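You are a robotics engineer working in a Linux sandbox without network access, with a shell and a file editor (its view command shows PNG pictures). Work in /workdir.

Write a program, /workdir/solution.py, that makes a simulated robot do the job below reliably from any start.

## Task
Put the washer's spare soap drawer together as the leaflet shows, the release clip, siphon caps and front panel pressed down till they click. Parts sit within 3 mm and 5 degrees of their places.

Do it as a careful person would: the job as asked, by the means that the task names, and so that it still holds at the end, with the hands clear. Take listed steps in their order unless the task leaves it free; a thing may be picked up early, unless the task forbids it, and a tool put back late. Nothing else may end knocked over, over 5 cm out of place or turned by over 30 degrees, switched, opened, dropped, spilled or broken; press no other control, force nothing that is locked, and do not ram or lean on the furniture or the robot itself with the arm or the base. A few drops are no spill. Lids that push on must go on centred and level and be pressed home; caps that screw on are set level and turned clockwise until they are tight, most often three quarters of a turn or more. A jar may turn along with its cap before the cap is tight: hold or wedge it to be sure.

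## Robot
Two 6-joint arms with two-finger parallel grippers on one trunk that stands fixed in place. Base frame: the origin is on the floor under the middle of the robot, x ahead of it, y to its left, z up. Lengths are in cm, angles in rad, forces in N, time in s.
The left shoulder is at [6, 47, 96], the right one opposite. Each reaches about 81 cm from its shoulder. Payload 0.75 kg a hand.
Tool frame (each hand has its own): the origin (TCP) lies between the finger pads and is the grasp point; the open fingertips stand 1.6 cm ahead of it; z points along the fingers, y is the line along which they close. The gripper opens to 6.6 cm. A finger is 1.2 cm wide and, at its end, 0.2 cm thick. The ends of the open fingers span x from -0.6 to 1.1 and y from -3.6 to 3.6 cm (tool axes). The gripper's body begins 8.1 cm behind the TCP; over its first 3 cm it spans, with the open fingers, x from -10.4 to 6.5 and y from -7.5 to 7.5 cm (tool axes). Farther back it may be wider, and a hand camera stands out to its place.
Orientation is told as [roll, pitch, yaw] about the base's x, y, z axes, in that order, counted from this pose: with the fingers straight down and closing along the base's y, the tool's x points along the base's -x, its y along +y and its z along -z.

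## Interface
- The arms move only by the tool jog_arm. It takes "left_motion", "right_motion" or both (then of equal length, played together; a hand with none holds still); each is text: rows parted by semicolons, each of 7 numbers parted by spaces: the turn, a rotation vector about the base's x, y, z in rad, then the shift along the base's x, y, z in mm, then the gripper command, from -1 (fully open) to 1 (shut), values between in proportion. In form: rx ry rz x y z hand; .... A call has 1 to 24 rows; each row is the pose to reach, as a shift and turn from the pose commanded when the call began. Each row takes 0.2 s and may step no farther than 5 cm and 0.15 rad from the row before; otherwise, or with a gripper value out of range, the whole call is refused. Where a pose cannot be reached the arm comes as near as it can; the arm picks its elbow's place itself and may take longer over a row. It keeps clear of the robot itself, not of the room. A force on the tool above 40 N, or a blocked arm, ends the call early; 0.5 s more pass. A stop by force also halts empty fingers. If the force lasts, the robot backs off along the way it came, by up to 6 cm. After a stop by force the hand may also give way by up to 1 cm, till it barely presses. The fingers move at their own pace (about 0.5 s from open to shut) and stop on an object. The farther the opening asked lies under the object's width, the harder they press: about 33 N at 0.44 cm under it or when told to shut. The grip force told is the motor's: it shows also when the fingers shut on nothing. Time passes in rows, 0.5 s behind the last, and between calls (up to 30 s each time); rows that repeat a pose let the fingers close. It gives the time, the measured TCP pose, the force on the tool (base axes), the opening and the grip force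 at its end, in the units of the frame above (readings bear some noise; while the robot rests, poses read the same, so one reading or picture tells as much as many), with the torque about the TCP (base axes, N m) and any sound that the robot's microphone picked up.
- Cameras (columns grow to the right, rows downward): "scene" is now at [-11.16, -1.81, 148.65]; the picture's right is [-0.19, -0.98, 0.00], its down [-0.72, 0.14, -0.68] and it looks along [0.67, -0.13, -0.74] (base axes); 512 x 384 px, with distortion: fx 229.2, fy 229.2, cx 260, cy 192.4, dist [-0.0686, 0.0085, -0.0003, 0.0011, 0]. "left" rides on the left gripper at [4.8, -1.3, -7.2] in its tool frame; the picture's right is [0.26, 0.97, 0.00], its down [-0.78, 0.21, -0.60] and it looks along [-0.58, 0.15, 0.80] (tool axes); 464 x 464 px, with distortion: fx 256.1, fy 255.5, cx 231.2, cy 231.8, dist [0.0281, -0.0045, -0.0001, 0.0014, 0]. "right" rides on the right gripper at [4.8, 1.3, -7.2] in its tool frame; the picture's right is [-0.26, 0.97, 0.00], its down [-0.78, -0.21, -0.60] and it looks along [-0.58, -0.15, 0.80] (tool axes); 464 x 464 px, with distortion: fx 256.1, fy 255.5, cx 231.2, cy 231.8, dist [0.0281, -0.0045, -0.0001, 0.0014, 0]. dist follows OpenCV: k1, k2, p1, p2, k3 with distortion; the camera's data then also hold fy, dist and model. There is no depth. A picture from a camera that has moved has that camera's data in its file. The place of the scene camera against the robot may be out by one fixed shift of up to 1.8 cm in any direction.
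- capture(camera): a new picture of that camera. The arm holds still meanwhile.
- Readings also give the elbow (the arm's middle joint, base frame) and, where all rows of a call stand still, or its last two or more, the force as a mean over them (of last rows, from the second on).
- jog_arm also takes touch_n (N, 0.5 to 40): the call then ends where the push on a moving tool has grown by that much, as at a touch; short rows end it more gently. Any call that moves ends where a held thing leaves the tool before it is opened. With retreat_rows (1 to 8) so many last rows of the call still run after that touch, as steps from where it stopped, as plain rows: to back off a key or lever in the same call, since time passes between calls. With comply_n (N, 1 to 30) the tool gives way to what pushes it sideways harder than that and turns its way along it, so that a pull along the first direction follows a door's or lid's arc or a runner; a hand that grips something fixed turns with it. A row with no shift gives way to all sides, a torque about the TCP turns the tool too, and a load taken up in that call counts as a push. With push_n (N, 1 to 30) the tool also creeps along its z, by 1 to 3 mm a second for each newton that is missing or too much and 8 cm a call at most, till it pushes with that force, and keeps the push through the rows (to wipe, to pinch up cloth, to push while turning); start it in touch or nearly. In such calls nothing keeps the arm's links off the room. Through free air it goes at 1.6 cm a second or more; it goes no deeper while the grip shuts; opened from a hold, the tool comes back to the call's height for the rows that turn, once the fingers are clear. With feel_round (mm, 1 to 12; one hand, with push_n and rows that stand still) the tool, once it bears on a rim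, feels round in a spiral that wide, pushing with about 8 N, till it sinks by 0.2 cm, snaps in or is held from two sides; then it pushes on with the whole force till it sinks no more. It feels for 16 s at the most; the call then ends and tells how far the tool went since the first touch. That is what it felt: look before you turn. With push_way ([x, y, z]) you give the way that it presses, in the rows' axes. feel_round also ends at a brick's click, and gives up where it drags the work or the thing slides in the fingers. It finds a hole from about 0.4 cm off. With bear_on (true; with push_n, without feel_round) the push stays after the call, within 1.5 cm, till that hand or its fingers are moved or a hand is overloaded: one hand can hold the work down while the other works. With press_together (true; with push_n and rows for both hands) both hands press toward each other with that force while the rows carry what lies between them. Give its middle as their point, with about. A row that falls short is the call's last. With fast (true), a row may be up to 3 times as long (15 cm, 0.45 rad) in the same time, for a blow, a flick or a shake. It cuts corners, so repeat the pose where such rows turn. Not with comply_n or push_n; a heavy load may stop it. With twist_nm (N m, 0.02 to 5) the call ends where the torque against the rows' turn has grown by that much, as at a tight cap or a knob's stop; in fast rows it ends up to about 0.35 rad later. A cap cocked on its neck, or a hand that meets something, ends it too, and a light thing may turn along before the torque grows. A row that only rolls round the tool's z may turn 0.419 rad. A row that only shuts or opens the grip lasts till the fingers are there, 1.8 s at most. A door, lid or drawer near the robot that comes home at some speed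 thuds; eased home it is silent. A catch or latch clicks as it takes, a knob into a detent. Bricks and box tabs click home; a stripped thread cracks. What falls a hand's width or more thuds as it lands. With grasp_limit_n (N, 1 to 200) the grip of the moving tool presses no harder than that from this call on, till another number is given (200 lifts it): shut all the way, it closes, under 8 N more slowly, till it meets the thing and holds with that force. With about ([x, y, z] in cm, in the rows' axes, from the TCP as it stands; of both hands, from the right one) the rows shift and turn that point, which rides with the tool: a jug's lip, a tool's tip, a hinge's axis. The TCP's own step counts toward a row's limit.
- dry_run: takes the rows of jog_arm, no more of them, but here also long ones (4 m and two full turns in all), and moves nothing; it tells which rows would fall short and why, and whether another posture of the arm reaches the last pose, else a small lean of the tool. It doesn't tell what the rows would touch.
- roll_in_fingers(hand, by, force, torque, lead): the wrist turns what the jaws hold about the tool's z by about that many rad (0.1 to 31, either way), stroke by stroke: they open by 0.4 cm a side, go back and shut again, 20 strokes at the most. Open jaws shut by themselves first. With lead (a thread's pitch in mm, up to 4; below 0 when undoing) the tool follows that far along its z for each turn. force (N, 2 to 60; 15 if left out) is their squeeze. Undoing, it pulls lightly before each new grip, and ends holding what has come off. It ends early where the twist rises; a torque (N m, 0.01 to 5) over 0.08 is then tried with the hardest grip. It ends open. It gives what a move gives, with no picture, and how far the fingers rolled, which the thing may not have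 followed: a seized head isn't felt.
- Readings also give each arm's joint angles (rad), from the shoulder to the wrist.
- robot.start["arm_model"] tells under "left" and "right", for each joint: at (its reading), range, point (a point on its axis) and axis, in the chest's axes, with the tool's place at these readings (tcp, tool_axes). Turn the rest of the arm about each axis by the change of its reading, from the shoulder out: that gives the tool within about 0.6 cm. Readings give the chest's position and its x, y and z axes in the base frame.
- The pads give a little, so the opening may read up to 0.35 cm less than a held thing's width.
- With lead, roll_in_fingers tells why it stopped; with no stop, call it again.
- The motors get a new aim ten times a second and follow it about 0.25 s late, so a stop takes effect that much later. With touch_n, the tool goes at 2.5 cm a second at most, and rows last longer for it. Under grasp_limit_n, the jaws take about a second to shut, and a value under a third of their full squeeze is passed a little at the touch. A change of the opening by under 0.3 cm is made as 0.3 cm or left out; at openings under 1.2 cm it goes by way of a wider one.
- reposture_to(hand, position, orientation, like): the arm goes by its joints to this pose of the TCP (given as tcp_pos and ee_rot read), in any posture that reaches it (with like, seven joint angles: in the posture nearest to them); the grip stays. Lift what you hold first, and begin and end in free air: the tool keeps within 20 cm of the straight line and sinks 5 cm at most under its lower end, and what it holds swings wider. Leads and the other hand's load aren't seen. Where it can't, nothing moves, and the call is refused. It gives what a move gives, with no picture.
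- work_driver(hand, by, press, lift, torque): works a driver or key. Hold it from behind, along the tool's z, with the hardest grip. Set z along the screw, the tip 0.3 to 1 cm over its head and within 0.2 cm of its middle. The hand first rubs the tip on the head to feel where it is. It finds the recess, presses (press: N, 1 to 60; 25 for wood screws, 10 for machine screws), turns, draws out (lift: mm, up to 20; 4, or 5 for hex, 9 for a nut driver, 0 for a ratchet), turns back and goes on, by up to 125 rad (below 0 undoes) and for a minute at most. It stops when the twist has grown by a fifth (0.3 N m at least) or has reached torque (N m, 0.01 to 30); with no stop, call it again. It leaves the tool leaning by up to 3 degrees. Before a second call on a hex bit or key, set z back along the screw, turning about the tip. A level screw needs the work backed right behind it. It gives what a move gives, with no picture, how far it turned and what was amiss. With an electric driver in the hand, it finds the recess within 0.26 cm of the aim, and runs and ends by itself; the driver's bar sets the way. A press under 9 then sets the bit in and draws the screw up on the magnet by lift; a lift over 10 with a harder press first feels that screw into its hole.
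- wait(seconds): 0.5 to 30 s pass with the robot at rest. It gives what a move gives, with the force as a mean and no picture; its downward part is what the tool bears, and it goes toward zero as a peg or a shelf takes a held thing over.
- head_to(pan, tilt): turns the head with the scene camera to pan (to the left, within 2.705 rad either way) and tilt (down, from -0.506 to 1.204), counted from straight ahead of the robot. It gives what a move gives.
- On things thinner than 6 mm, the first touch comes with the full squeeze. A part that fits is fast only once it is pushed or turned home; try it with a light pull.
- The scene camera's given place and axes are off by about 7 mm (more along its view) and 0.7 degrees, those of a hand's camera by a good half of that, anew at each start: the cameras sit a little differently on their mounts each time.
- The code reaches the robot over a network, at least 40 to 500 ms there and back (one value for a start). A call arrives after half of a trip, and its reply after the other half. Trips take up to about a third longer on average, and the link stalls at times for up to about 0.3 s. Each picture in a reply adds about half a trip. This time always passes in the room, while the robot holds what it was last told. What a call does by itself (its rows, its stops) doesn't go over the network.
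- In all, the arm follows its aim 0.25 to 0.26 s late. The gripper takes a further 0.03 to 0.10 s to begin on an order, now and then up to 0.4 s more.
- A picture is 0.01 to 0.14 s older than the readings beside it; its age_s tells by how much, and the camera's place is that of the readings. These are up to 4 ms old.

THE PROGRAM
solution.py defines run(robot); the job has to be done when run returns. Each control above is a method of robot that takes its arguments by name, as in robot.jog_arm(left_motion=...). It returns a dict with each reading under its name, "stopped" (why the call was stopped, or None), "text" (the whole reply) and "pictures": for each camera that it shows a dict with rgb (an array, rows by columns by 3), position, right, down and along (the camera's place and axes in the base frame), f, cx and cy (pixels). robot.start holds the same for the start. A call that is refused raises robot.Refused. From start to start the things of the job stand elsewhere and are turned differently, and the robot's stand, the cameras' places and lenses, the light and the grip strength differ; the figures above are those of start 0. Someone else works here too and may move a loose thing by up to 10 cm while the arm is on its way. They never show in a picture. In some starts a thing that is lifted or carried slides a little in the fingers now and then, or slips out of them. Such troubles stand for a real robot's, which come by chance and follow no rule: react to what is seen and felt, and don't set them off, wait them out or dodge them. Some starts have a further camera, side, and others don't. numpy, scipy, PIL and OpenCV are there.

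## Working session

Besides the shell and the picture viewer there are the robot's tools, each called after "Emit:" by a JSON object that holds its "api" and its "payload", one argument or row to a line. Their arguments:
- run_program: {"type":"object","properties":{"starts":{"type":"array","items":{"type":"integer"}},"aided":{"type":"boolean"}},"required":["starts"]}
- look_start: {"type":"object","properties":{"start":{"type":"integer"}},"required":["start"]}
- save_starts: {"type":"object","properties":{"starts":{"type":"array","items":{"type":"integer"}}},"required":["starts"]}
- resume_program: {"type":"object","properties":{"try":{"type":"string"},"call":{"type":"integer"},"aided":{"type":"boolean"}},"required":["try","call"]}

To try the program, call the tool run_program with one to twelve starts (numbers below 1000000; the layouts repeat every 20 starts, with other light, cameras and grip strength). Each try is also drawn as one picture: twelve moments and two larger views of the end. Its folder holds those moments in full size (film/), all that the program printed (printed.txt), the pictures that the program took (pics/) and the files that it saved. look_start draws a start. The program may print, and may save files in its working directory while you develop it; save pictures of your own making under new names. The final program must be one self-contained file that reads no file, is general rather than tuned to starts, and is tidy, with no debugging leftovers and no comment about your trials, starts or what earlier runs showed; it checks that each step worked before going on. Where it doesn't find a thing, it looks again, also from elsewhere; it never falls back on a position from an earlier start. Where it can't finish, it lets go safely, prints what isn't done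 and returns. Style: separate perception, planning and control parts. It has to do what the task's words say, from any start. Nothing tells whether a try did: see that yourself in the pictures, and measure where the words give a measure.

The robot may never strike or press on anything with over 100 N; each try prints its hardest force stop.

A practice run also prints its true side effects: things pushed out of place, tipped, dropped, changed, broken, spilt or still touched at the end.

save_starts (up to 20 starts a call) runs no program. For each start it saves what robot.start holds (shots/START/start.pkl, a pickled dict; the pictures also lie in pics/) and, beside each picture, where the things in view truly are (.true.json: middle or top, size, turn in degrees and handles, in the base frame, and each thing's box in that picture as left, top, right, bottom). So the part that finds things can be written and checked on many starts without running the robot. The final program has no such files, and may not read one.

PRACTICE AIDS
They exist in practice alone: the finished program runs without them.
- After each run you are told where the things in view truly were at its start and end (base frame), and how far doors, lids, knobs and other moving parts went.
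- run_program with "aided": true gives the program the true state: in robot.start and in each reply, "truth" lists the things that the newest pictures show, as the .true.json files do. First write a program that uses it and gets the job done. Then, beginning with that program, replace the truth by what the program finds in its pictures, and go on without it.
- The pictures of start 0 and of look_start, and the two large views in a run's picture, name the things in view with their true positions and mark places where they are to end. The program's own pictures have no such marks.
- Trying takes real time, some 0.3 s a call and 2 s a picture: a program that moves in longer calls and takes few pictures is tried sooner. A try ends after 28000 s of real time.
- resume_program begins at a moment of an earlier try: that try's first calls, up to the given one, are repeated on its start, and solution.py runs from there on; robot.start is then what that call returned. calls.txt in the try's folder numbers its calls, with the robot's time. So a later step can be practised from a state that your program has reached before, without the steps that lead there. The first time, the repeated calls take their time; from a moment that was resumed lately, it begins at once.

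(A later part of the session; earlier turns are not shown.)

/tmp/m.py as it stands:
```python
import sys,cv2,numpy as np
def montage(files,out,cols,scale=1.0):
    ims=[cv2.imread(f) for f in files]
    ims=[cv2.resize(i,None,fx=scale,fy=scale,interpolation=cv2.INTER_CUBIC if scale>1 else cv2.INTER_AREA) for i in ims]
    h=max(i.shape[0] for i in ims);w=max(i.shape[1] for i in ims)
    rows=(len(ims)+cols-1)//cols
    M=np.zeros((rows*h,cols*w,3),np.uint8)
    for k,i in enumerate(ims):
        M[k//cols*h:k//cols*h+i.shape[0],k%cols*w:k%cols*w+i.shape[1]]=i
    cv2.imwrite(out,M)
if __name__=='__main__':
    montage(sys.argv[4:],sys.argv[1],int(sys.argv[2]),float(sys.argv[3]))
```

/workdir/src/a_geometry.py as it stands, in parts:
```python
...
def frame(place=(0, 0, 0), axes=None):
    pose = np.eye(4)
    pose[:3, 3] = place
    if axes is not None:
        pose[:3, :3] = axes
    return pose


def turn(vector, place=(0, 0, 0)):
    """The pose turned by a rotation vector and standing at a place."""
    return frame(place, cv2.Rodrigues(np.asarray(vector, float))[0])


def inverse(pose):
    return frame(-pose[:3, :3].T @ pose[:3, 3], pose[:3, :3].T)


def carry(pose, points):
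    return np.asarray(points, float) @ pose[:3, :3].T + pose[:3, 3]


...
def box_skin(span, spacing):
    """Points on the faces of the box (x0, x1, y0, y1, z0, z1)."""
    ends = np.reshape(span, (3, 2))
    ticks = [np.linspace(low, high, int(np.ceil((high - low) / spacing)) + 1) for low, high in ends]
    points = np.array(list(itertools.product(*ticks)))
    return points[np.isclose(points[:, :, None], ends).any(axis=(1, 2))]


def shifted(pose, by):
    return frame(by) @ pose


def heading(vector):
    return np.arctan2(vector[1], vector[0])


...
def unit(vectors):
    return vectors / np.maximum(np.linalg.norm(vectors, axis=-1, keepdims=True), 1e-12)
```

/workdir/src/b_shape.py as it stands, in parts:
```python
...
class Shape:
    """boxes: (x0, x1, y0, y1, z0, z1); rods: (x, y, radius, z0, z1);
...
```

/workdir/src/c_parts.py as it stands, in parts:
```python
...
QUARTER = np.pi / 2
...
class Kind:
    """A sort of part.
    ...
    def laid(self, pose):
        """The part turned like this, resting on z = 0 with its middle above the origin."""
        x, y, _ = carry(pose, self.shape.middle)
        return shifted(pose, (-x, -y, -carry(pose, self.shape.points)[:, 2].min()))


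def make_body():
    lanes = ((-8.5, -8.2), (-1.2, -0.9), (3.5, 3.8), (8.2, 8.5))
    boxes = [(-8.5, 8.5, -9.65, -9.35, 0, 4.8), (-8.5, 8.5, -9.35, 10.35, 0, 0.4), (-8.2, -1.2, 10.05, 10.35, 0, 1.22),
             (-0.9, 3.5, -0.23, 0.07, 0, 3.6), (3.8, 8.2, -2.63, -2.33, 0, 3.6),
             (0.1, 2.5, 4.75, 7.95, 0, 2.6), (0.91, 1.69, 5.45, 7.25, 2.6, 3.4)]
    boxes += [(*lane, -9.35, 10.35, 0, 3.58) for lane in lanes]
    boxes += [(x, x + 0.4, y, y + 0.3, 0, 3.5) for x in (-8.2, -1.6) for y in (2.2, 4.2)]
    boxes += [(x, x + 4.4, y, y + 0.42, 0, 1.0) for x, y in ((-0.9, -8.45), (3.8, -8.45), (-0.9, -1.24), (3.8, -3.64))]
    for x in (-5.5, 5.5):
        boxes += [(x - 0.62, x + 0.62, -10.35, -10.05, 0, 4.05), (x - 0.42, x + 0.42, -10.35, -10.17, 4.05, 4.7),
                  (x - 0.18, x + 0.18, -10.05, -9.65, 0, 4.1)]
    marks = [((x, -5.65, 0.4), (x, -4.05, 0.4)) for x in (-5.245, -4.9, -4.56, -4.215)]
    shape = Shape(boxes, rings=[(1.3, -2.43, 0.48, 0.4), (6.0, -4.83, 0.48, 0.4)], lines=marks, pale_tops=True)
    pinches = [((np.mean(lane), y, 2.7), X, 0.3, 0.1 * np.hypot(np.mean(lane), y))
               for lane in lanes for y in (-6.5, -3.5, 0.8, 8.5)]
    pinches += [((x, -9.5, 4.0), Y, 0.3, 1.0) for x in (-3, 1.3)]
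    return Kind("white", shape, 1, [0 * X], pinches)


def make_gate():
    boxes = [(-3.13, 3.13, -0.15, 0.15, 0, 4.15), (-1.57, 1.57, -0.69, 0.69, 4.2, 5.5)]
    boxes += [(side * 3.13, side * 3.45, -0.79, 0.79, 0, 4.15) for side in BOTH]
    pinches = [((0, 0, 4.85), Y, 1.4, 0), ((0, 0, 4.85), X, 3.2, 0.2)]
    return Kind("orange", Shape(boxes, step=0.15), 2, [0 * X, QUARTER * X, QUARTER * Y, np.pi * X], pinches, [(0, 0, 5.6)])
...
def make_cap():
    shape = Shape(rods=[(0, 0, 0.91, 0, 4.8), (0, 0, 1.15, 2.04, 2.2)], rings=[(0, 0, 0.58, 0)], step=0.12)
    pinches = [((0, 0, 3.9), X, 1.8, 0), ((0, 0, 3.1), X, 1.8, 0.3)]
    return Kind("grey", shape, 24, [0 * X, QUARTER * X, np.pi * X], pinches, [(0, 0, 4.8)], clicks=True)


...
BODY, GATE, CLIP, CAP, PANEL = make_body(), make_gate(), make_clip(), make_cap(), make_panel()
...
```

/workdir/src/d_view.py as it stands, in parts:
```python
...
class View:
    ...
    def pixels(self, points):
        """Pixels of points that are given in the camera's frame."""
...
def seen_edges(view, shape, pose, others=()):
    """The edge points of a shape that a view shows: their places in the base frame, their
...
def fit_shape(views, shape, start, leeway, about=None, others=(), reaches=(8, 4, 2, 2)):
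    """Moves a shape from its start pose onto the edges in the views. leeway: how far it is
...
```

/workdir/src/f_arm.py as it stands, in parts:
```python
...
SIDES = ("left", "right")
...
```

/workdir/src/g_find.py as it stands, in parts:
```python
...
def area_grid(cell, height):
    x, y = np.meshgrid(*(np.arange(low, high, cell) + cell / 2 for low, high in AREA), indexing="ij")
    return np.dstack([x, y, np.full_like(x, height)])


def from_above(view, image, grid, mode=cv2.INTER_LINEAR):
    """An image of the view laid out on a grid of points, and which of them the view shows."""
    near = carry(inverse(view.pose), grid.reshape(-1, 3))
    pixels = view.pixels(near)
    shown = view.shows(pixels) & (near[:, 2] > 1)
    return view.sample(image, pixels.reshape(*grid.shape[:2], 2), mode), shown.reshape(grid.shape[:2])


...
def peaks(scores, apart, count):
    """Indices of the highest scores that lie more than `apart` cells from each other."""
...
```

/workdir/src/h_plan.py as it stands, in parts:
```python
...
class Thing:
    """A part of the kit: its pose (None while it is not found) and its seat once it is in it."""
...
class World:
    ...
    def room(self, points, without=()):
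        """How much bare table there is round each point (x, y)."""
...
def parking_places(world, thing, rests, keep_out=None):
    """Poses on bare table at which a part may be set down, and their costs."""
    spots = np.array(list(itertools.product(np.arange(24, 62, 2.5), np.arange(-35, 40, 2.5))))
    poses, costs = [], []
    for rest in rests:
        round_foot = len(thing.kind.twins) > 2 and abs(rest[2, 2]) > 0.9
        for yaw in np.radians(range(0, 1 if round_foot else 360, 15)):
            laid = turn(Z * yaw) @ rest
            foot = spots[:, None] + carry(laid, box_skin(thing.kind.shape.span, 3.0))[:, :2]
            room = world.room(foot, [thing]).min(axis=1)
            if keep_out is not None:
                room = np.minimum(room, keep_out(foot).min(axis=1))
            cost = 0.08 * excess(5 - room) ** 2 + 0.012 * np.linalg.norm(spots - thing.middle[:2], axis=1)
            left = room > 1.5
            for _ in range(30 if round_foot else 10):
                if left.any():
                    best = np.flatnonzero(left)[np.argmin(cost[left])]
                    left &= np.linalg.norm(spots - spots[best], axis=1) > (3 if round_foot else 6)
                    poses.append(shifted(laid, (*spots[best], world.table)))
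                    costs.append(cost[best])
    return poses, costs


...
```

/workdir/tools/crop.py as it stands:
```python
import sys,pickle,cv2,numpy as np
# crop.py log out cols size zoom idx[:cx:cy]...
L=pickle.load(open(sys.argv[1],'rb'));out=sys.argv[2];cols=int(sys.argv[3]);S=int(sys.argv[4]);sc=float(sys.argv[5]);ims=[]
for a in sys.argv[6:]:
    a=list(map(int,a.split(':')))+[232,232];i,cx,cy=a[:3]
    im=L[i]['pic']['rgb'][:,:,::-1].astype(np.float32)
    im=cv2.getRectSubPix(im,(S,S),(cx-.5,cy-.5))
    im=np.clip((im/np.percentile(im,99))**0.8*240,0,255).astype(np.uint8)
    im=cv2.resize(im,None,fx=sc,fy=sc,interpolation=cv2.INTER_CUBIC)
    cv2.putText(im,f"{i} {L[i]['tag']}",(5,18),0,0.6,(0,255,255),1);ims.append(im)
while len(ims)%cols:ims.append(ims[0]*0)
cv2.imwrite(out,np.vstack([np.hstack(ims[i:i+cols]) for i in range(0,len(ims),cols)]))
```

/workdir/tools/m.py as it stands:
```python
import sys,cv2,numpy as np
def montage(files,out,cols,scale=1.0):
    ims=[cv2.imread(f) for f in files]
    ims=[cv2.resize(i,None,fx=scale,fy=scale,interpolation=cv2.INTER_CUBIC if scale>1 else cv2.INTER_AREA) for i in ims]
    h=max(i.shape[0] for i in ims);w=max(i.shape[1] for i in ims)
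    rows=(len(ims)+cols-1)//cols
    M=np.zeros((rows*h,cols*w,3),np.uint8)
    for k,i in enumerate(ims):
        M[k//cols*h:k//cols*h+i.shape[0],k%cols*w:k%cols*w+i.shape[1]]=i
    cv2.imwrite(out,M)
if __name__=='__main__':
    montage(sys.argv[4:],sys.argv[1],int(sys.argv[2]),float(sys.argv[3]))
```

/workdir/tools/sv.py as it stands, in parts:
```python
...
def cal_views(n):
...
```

View /workdir/v/a.png

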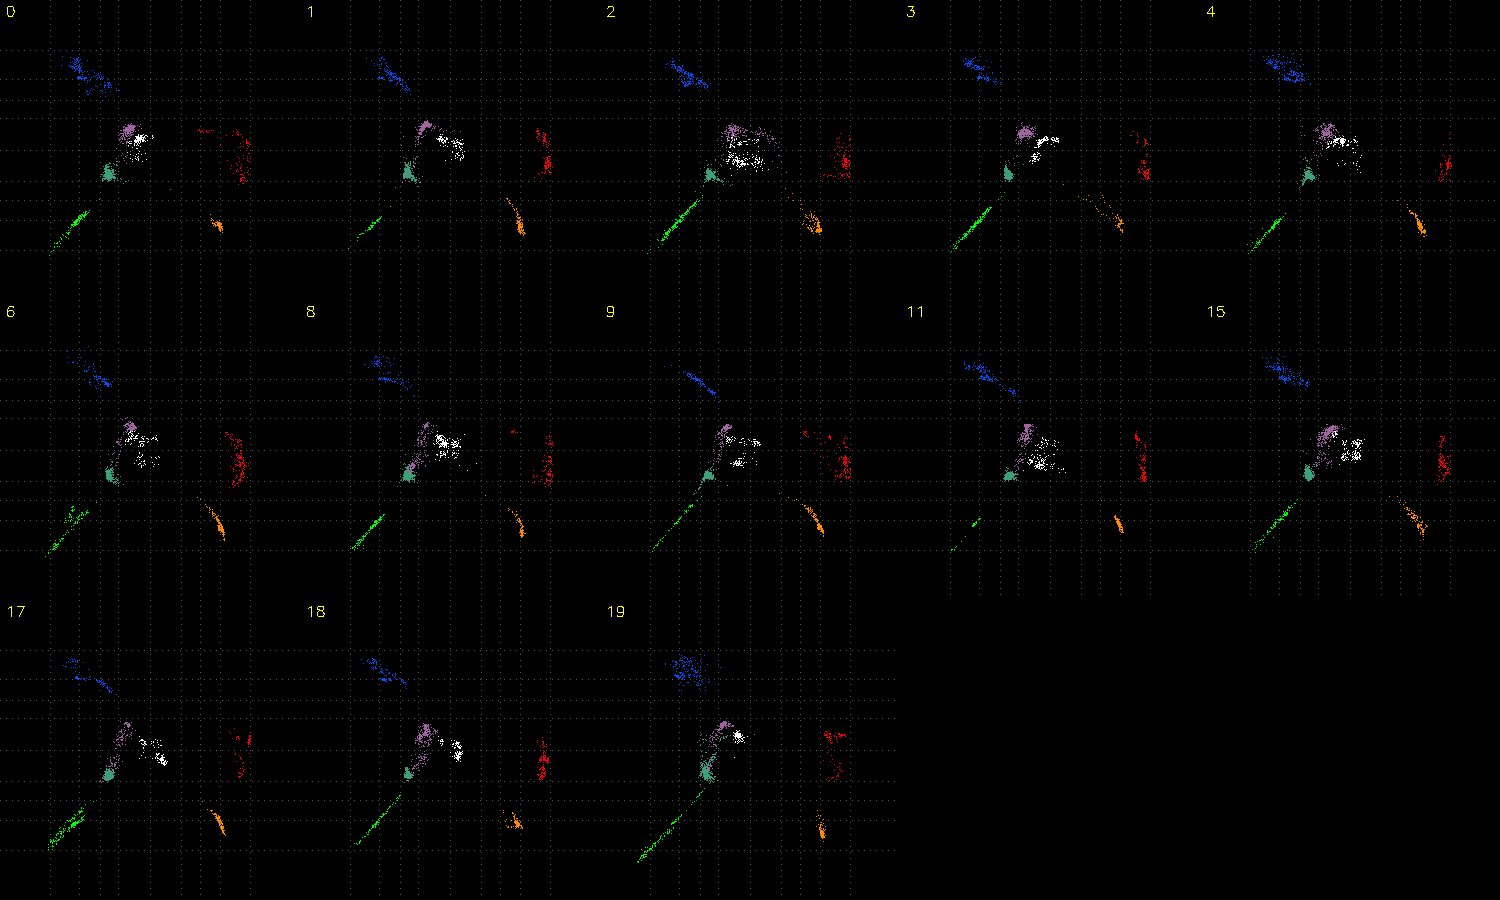

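```bash
cd /workdir; cat >> src/g_find.py <<'E'


# ======================================================================================
# Perception: searching for the parts, by colour first and then by edges
# ======================================================================================

COLOURS = ("table", "pale", "orange", "red", "blue", "green", "yellow")
HUES = unit(np.array([(0.5, -0.55), (0.85, 0), (-0.4, 0.55), (-0.6, -0.6), (0.15, -0.9)]))
PALE = np.array([-0.04, 0.02])
VOXEL, LAYERS, BORDER = 0.4, 22, 30


def chroma(view):
    """Each pixel's red and blue against its green, whatever the brightness."""
    logs = np.log(cv2.GaussianBlur(view.rgb, (0, 0), 1) + 6)
    return logs[..., ::2] - logs[..., 1:2]


def outline_mask(view, shape, pose, grow=0):
    near = carry(inverse(view.pose) @ pose, shape.points[::2])
    mask = np.zeros((view.height, view.width), np.uint8)
    if (near[:, 2] > 1).any():
        cv2.fillConvexPoly(mask, cv2.convexHull(np.round(view.pixels(near[near[:, 2] > 1])).astype(np.int32)), 1)
    return cv2.dilate(mask, np.ones((2 * grow + 1,) * 2, np.uint8)) > 0


def measure_palette(views, body):
    """How one camera shows the white of the body, and the bare table round it."""
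    white, table = [], []
    surround = Shape([(-16, 16, -16, 16, -0.1, 0)], step=2)
    for view in views:
        on_body, colours = outline_mask(view, BODY.shape, body), chroma(view)
        white.append(colours[on_body & ~view.blocked])
        table.append(colours[outline_mask(view, surround, body) & ~on_body & ~view.blocked])
    return [np.median(np.concatenate(pile), axis=0) for pile in (white, table)]


def classify(view, palette):
    """The number in COLOURS of each pixel."""
    white, table = palette
    colours = chroma(view) - white
    bare = np.linalg.norm(colours - (table - white), axis=2) < np.linalg.norm(colours - PALE, axis=2)
    vivid = np.linalg.norm(colours, axis=2) > 0.38
    return np.where(vivid, 2 + np.argmax(colours @ HUES.T, axis=2), ~bare).astype(np.uint8)


def colour_volume(views, table, known):
    """For each colour and each voxel above the table, the share of the views in which it has
    that colour. What the known things account for is left out."""
    floor = area_grid(VOXEL, table)
    grid = np.concatenate([floor + layer * VOXEL * Z for layer in range(LAYERS)])
    votes = np.zeros((len(COLOURS) + 1, *grid.shape[:2]), np.float32)
    for view in views:
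        labels = view.labels.copy()
        for thing in known:
            own = (view.labels == COLOURS.index(thing.kind.colour)) | (view.labels < 2)
            labels[outline_mask(view, thing.kind.shape, thing.pose, 1) & own] = len(COLOURS)
        labels, shown = from_above(view, labels, grid, cv2.INTER_NEAREST)
        votes += (labels == np.arange(len(votes))[:, None, None]) & shown
    return (votes[:-1] / (votes[:-1].sum(axis=0) + 0.4)).reshape(len(COLOURS), LAYERS, *floor.shape[:2])


def colour_guesses(kind, volume, table, count):
    """Resting poses at which the part is filled with its colour and not surrounded by it."""
    shape, grid = kind.shape, area_grid(VOXEL, table)
    filled = np.pad(volume[COLOURS.index(kind.colour)], ((0, 0), (BORDER, BORDER), (BORDER, BORDER)))
    inside = np.clip(shape.points, shape.span[:, 0] + 0.25, shape.span[:, 1] - 0.25)
    around = box_skin(shape.span + (-0.8, 0.8), 1.0)
    rows, columns = grid.shape[:2]

    def mean_at(points):
        cells = np.round(points[points[:, 2] > 0] / VOXEL).astype(int) + (BORDER, BORDER, 0)
        cells = cells[np.linspace(0, len(cells) - 1, 70).astype(int)]
        return sum(filled[min(z, LAYERS - 1), x:x + rows, y:y + columns] for x, y, z in cells) / len(cells)

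    found = []
    for rest in kind.rests:
        yaws = np.radians(range(0, 360, 5 if np.ptp(shape.span) > 15 else 12))
        poses = [turn(Z * yaw) @ rest for yaw in (yaws[:1] if kind.stands_round(rest) else yaws)]
        scores = np.array([mean_at(carry(pose, inside)) - mean_at(carry(pose, around)) for pose in poses])
        found += [(scores[at], shifted(poses[at[0]], grid[at[1:]])) for at in peaks(scores, 4, count)]
    return sorted(found, key=lambda guess: -guess[0])[:count]


def evidence(fit):
    """Edge points that were found, less a fine for those that were not."""
    return fit.count * (1 - 0.35 / max(fit.share, 0.01))


def fit_on_table(views, kind, pose, others, reaches=(6, 3, 2)):
    about = frame(carry(pose, kind.shape.middle))
    return fit_shape(views, kind.shape, pose, [0.003, 0.003, 0.15, 0.5, 0.5, 0.03], about, others, reaches)


def best_views(views, kind, pose, others, count):
    """The views that show most of a part."""
    def shown(view):
        points = seen_edges(view, kind.shape, pose, others)[0]
        return len(points) / np.linalg.norm(view.pose[:3, 3] - pose[:3, 3])
    return sorted(views, key=shown)[-count:]


def fit_look_alikes(views, kind, pose, others):
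    """The best fit among the poses in which the part takes up about the same room."""
    first = fit_on_table(views, kind, pose, others)
    fits = [fit_on_table(views, kind, alike, others, (3, 2)) for alike in kind.look_alikes(first.pose)]
    return max([first] + fits, key=evidence)


def find_part(kind, views, volume, table, others):
    """The best fit of a part anywhere on the table, or None."""
    fits = []
    guesses = colour_guesses(kind, volume, table, 8)
    for score, pose in guesses:
        if score > max(0.15, 0.6 * guesses[0][0]):
            fit = fit_on_table(best_views(views, kind, pose, others, 4), kind, pose, others)
            fits.append((fit.share + score, fit))
    if not fits:
        return None
    pose = max(fits, key=lambda entry: entry[0])[1].pose
    fit = fit_look_alikes(best_views(views, kind, pose, others, 6), kind, pose, others)
    fit.score = max(fits, key=lambda entry: entry[0])[0]
    return fit if fit.share > 0.3 else None
E
python3 - <<'E'
p='src/c_parts.py';s=open(p).read()
s=s.replace('''        return shifted(pose, (-x, -y, -carry(pose, self.shape.points)[:, 2].min()))
''','''        return shifted(pose, (-x, -y, -carry(pose, self.shape.points)[:, 2].min()))

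    def stands_round(self, pose):
        """Whether turning the part on the spot makes no difference."""
        return len(self.twins) > 2 and abs(pose[2, 2]) > 0.9

    def look_alikes(self, pose):
        """The other resting poses in which the part takes up about the same room."""
        about = turn(Z * heading(max(pose[:3, :2].T, key=lambda axis: -abs(axis[2]))))
        about[:3, 3] = (*carry(pose, self.shape.middle)[:2], carry(pose, self.shape.points)[:, 2].min())
        size = np.ptp(carry(inverse(about) @ pose, self.shape.points), axis=0)
        found = [pose]
        for rest, quarters in itertools.product(self.rests, range(4)):
            laid = turn(Z * quarters * QUARTER) @ rest
            if np.abs(np.ptp(carry(laid, self.shape.points), axis=0) - size).max() < 0.7 and not any(
                    self.gap(about @ laid, other)[1] < 0.5 for other in found):
                found.append(about @ laid)
        return found[1:]

    def gap(self, a, b):
        """How far the part's middle is shifted and the part is turned between two poses."""
        angle = min(gap(a @ twin, b)[1] for twin in self.twins)
        if len(self.twins) > 2:
            angle = np.arccos(np.clip(a[:3, 2] @ b[:3, 2], -1, 1))
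        return np.linalg.norm(carry(a - b, self.shape.middle)), angle
''').replace('Kind("white"','Kind("pale"').replace('Kind("grey"','Kind("pale"')
open(p,'w').write(s)
p='src/h_plan.py';s=open(p).read()
s=s.replace("round_foot = len(thing.kind.twins) > 2 and abs(rest[2, 2]) > 0.9","round_foot = thing.kind.stands_round(rest)")
open(p,'w').write(s)
E
cat > /tmp/t3.py <<'E'
exec(open('/workdir/tools/sv.py').read())
for n in map(int,sys.argv[1:]):
    V,w,M=cal_views(n);t=time.time()
    for h in SIDES:
        pal=measure_palette([v for v in V if v.side==h],w.body.pose)
        for v in V:
            if v.side==h:v.labels=classify(v,pal)
    known=[w.body];s=''
    for i in(0,1,2,3,6,4,5):
        th=w.parts[i]
        if i in(0,6,4,5):vol=colour_volume(V,w.table,known)
        f=find_part(th.kind,V,vol,w.table,[(k.kind.shape,k.pose) for k in known])
        if f is None:s+=f' {th.name[:4]} NONE;';continue
        d,a=min(th.kind.gap(f.pose,o.pose) for o in w.parts if o.kind is th.kind)
        s+=f" {'' if d<.6 and a<.15 else '!!'}{th.name[:4]} {d:.1f} {np.degrees(a):.0f} s{f.share:.2f} c{f.score-f.share:.2f};"
        k=Thing(th.name,th.kind);k.pose=f.pose;known.append(k)
    print(n,s,'%.0fs'%(time.time()-t),flush=True)
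E
export OMP_NUM_THREADS=1 OPENBLAS_NUM_THREADS=1; (python3 /tmp/t3.py 0 1 2 3 4 6 > /tmp/o1 2>&1 &  python3 /tmp/t3.py 8 9 11 15 17 18 19 > /tmp/o2 2>&1; wait); cat /tmp/o1 /tmp/o2
```

```text
0  dete 0.2 1 s0.61 c0.49; rele 0.2 1 s0.70 c0.58; soft 0.2 1 s0.62 c0.51; blea 0.2 1 s0.67 c0.56; fron NONE; siph 0.1 0 s0.59 c0.62; siph 0.3 0 s0.53 c0.48; 8s
1  dete 0.1 1 s0.63 c0.55; !!rele 0.1 180 s0.68 c0.66; soft 0.1 0 s0.67 c0.53; blea 0.2 0 s0.65 c0.53; fron 0.2 0 s0.69 c0.54; !!siph 51.6 105 s0.33 c0.48; !!siph 67.1 17 s0.31 c0.45; 8s
2  dete 0.1 0 s0.62 c0.56; !!rele 0.1 180 s0.70 c0.66; soft 0.2 1 s0.63 c0.43; blea 0.2 1 s0.58 c0.55; fron NONE; siph 0.3 0 s0.46 c0.46; siph NONE; 9s
3  dete 0.3 0 s0.63 c0.54; !!rele 0.3 180 s0.75 c0.66; soft 0.2 1 s0.62 c0.44; blea 0.2 0 s0.67 c0.63; fron 0.3 1 s0.64 c0.39; siph 0.2 0 s0.48 c0.62; !!siph 58.3 90 s0.38 c0.51; 9s
4  dete 0.2 0 s0.61 c0.58; !!rele 0.2 180 s0.62 c0.55; soft 0.1 0 s0.69 c0.61; blea 0.1 1 s0.54 c0.50; fron 0.2 1 s0.65 c0.37; siph 0.1 0 s0.53 c0.48; !!siph 60.3 90 s0.31 c0.47; 9s
6  dete 0.1 0 s0.57 c0.61; !!rele 0.0 180 s0.75 c0.70; soft 0.2 1 s0.63 c0.49; blea 0.2 1 s0.61 c0.58; fron 0.2 0 s0.63 c0.46; siph 0.3 0 s0.50 c0.64; siph NONE; 8s
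8  dete 0.3 0 s0.58 c0.67; rele 0.2 0 s0.66 c0.65; !!soft 0.2 180 s0.57 c0.42; blea 0.3 1 s0.64 c0.56; fron 0.2 1 s0.71 c0.57; !!siph 43.7 90 s0.48 c0.39; siph NONE; 9s
9  dete 0.1 0 s0.61 c0.60; !!rele 0.2 180 s0.74 c0.68; soft 0.2 0 s0.61 c0.56; blea 0.1 1 s0.59 c0.63; fron 0.2 0 s0.52 c0.46; siph 0.1 0 s0.60 c0.51; !!siph 65.7 90 s0.31 c0.52; 9s
11  dete 0.1 1 s0.55 c0.54; rele 0.1 0 s0.66 c0.65; soft 0.3 1 s0.52 c0.48; blea 0.2 1 s0.59 c0.49; fron NONE; !!siph 76.5 90 s0.51 c0.31; siph NONE; 9s
15  dete 0.1 0 s0.65 c0.66; !!rele 0.1 180 s0.71 c0.67; soft 0.2 0 s0.59 c0.46; blea 0.2 0 s0.65 c0.59; fron 0.1 0 s0.69 c0.57; siph 0.3 0 s0.52 c0.57; siph 0.1 0 s0.50 c0.56; 9s
17  dete 0.1 1 s0.61 c0.61; !!rele 0.1 180 s0.71 c0.62; soft 0.1 0 s0.62 c0.50; blea 0.1 0 s0.64 c0.51; fron 0.1 1 s0.66 c0.55; siph 0.1 0 s0.51 c0.46; siph NONE; 8s
18  dete 0.2 1 s0.59 c0.50; !!rele 0.1 180 s0.61 c0.65; soft 0.2 0 s0.59 c0.51; blea 0.2 1 s0.56 c0.65; fron 0.2 1 s0.69 c0.50; siph NONE; siph NONE; 8s
19  dete 0.1 1 s0.60 c0.55; !!rele 0.2 180 s0.69 c0.56; soft 0.1 1 s0.58 c0.54; blea 0.1 0 s0.62 c0.61; fron 0.1 0 s0.66 c0.58; siph NONE; siph NONE; 8s
```

```bash
cd /workdir; cat > /tmp/t4.py <<'E'
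exec(open('/workdir/tools/sv.py').read())
PAL=np.array([(90,130,60),(230,230,230),(0,140,255),(0,0,255),(255,80,0),(0,255,0),(0,255,255)],float)
ims=[]
for n in map(int,sys.argv[1:]):
    V,w,M=cal_views(n)
    for h in SIDES:
        pal=measure_palette([v for v in V if v.side==h],w.body.pose)
        for v in V:
            if v.side==h:v.labels=classify(v,pal)
    vol=colour_volume(V,w.table,[w.body])
    im=np.hstack([np.einsum('cxy,ck->xyk',vol[:,l],PAL)[::-1,::-1] for l in(0,5)]+[np.dstack([vol[0,0][::-1,::-1]*255]*3)]).astype(np.uint8).copy()
    cv2.putText(im,str(n),(5,16),0,.5,(0,0,255));ims.append(im)
cv2.imwrite('v/a.png',np.hstack([np.vstack(ims[:6]),np.vstack(ims[6:])]))
E
python3 /tmp/t4.py 0 1 2 3 4 6 8 9 11 17 18 19
```

```text
(no output)
```

View /workdir/v/a.png

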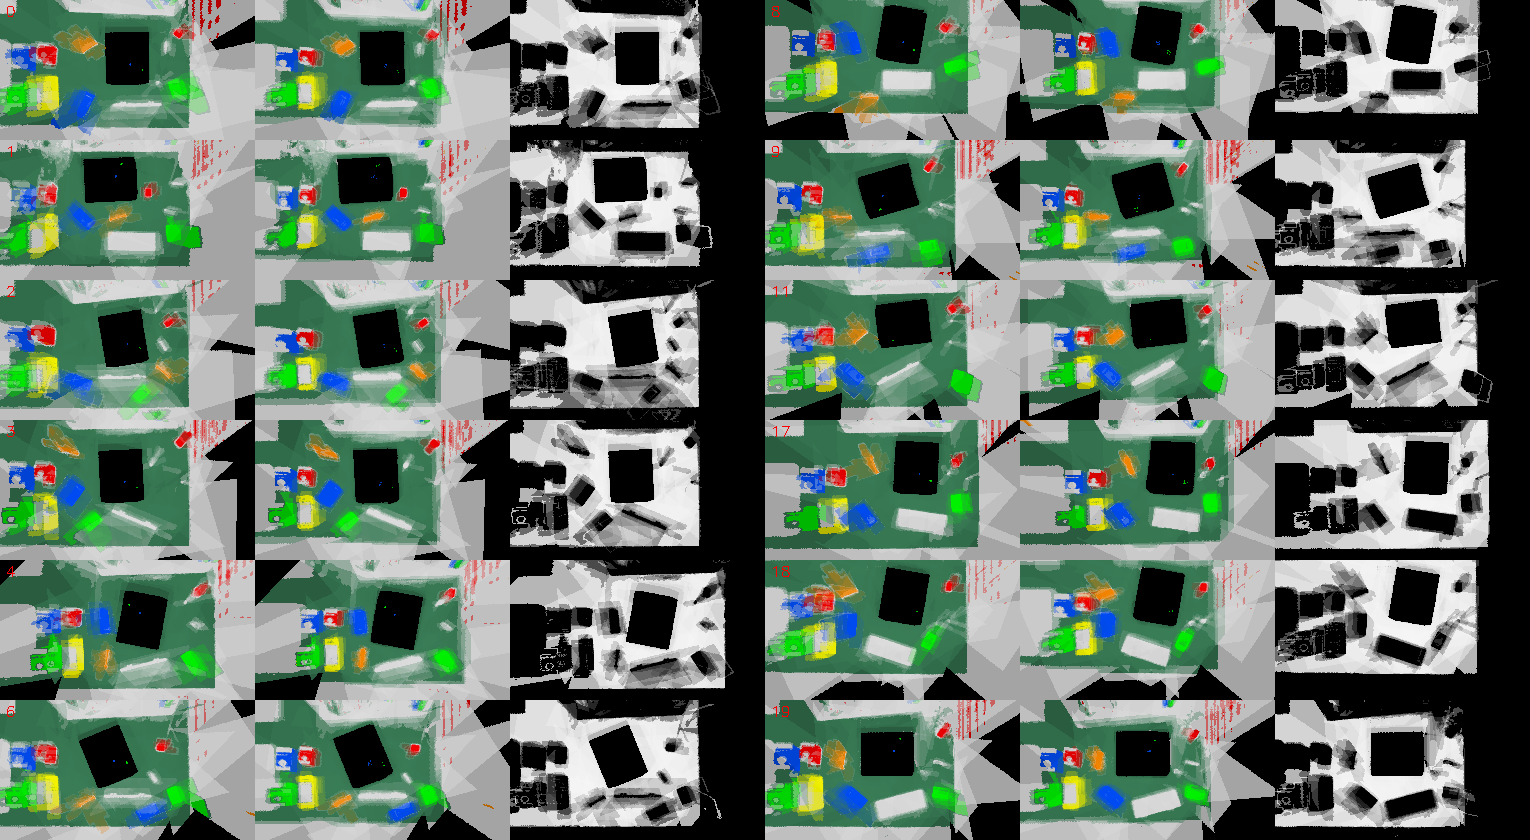

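```bash
cd /workdir; f(){ ls runs/01[23]_start$1/pics/*.png | grep -v /000_ | sed -n $2p; }; python3 tools/m.py v/a.png 4 0.8 $(f 19 7) $(f 19 9) $(f 19 11) $(f 19 12) $(f 6 9) $(f 6 12) $(f 1 3) $(f 1 9)
```

```text
(no output)
```

View /workdir/v/a.png

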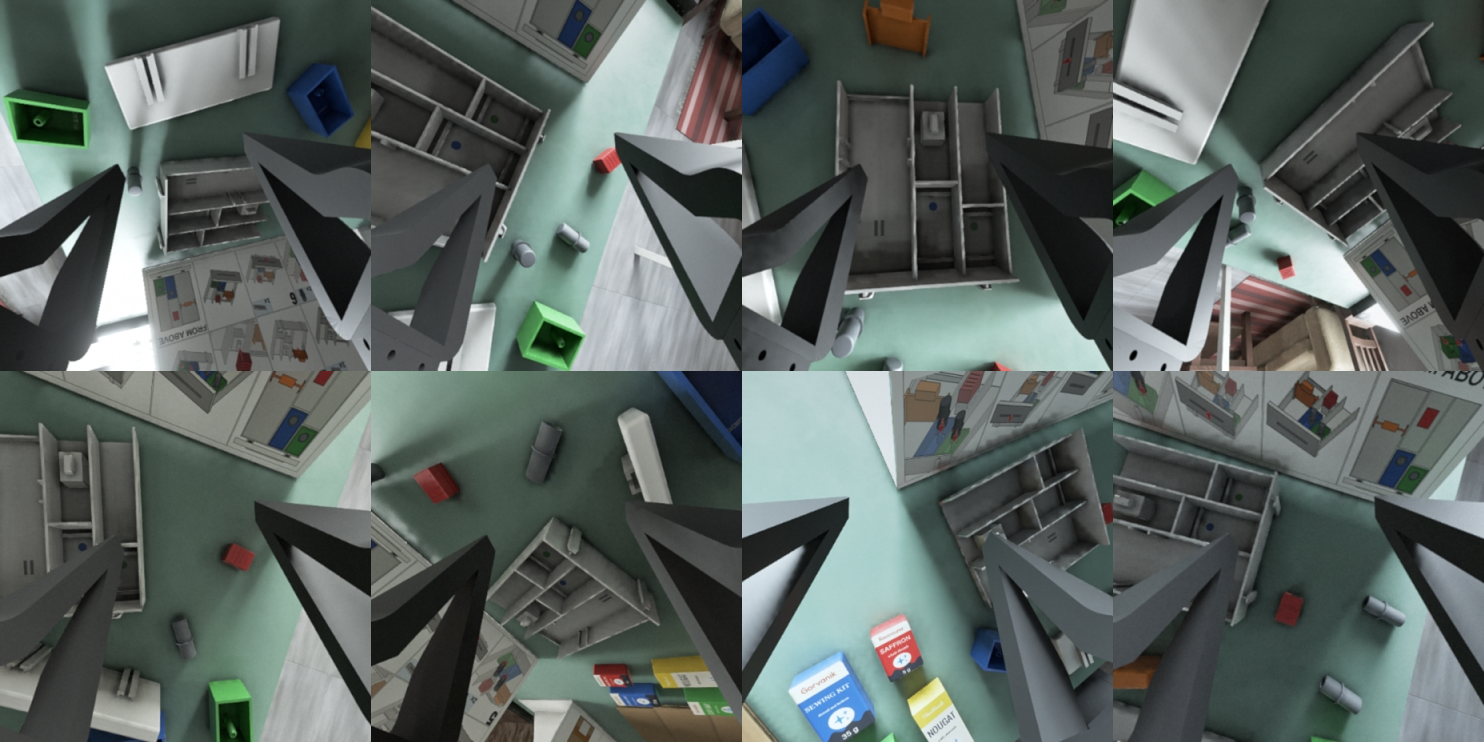

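```bash
cd /workdir; python3 tools/crop.py runs/005_start0/log.pkl v/a.png 4 150 2.5 24 25 26 19 20 21 22 23; python3 tools/crop.py runs/004_start0/log.pkl v/b.png 4 420 0.893 5 6 7 8; python3 -c "
import cv2,numpy as np
cv2.imwrite('v/a.png',np.vstack([cv2.imread('v/a.png'),cv2.imread('v/b.png')]))"
```

```text
(no output)
```

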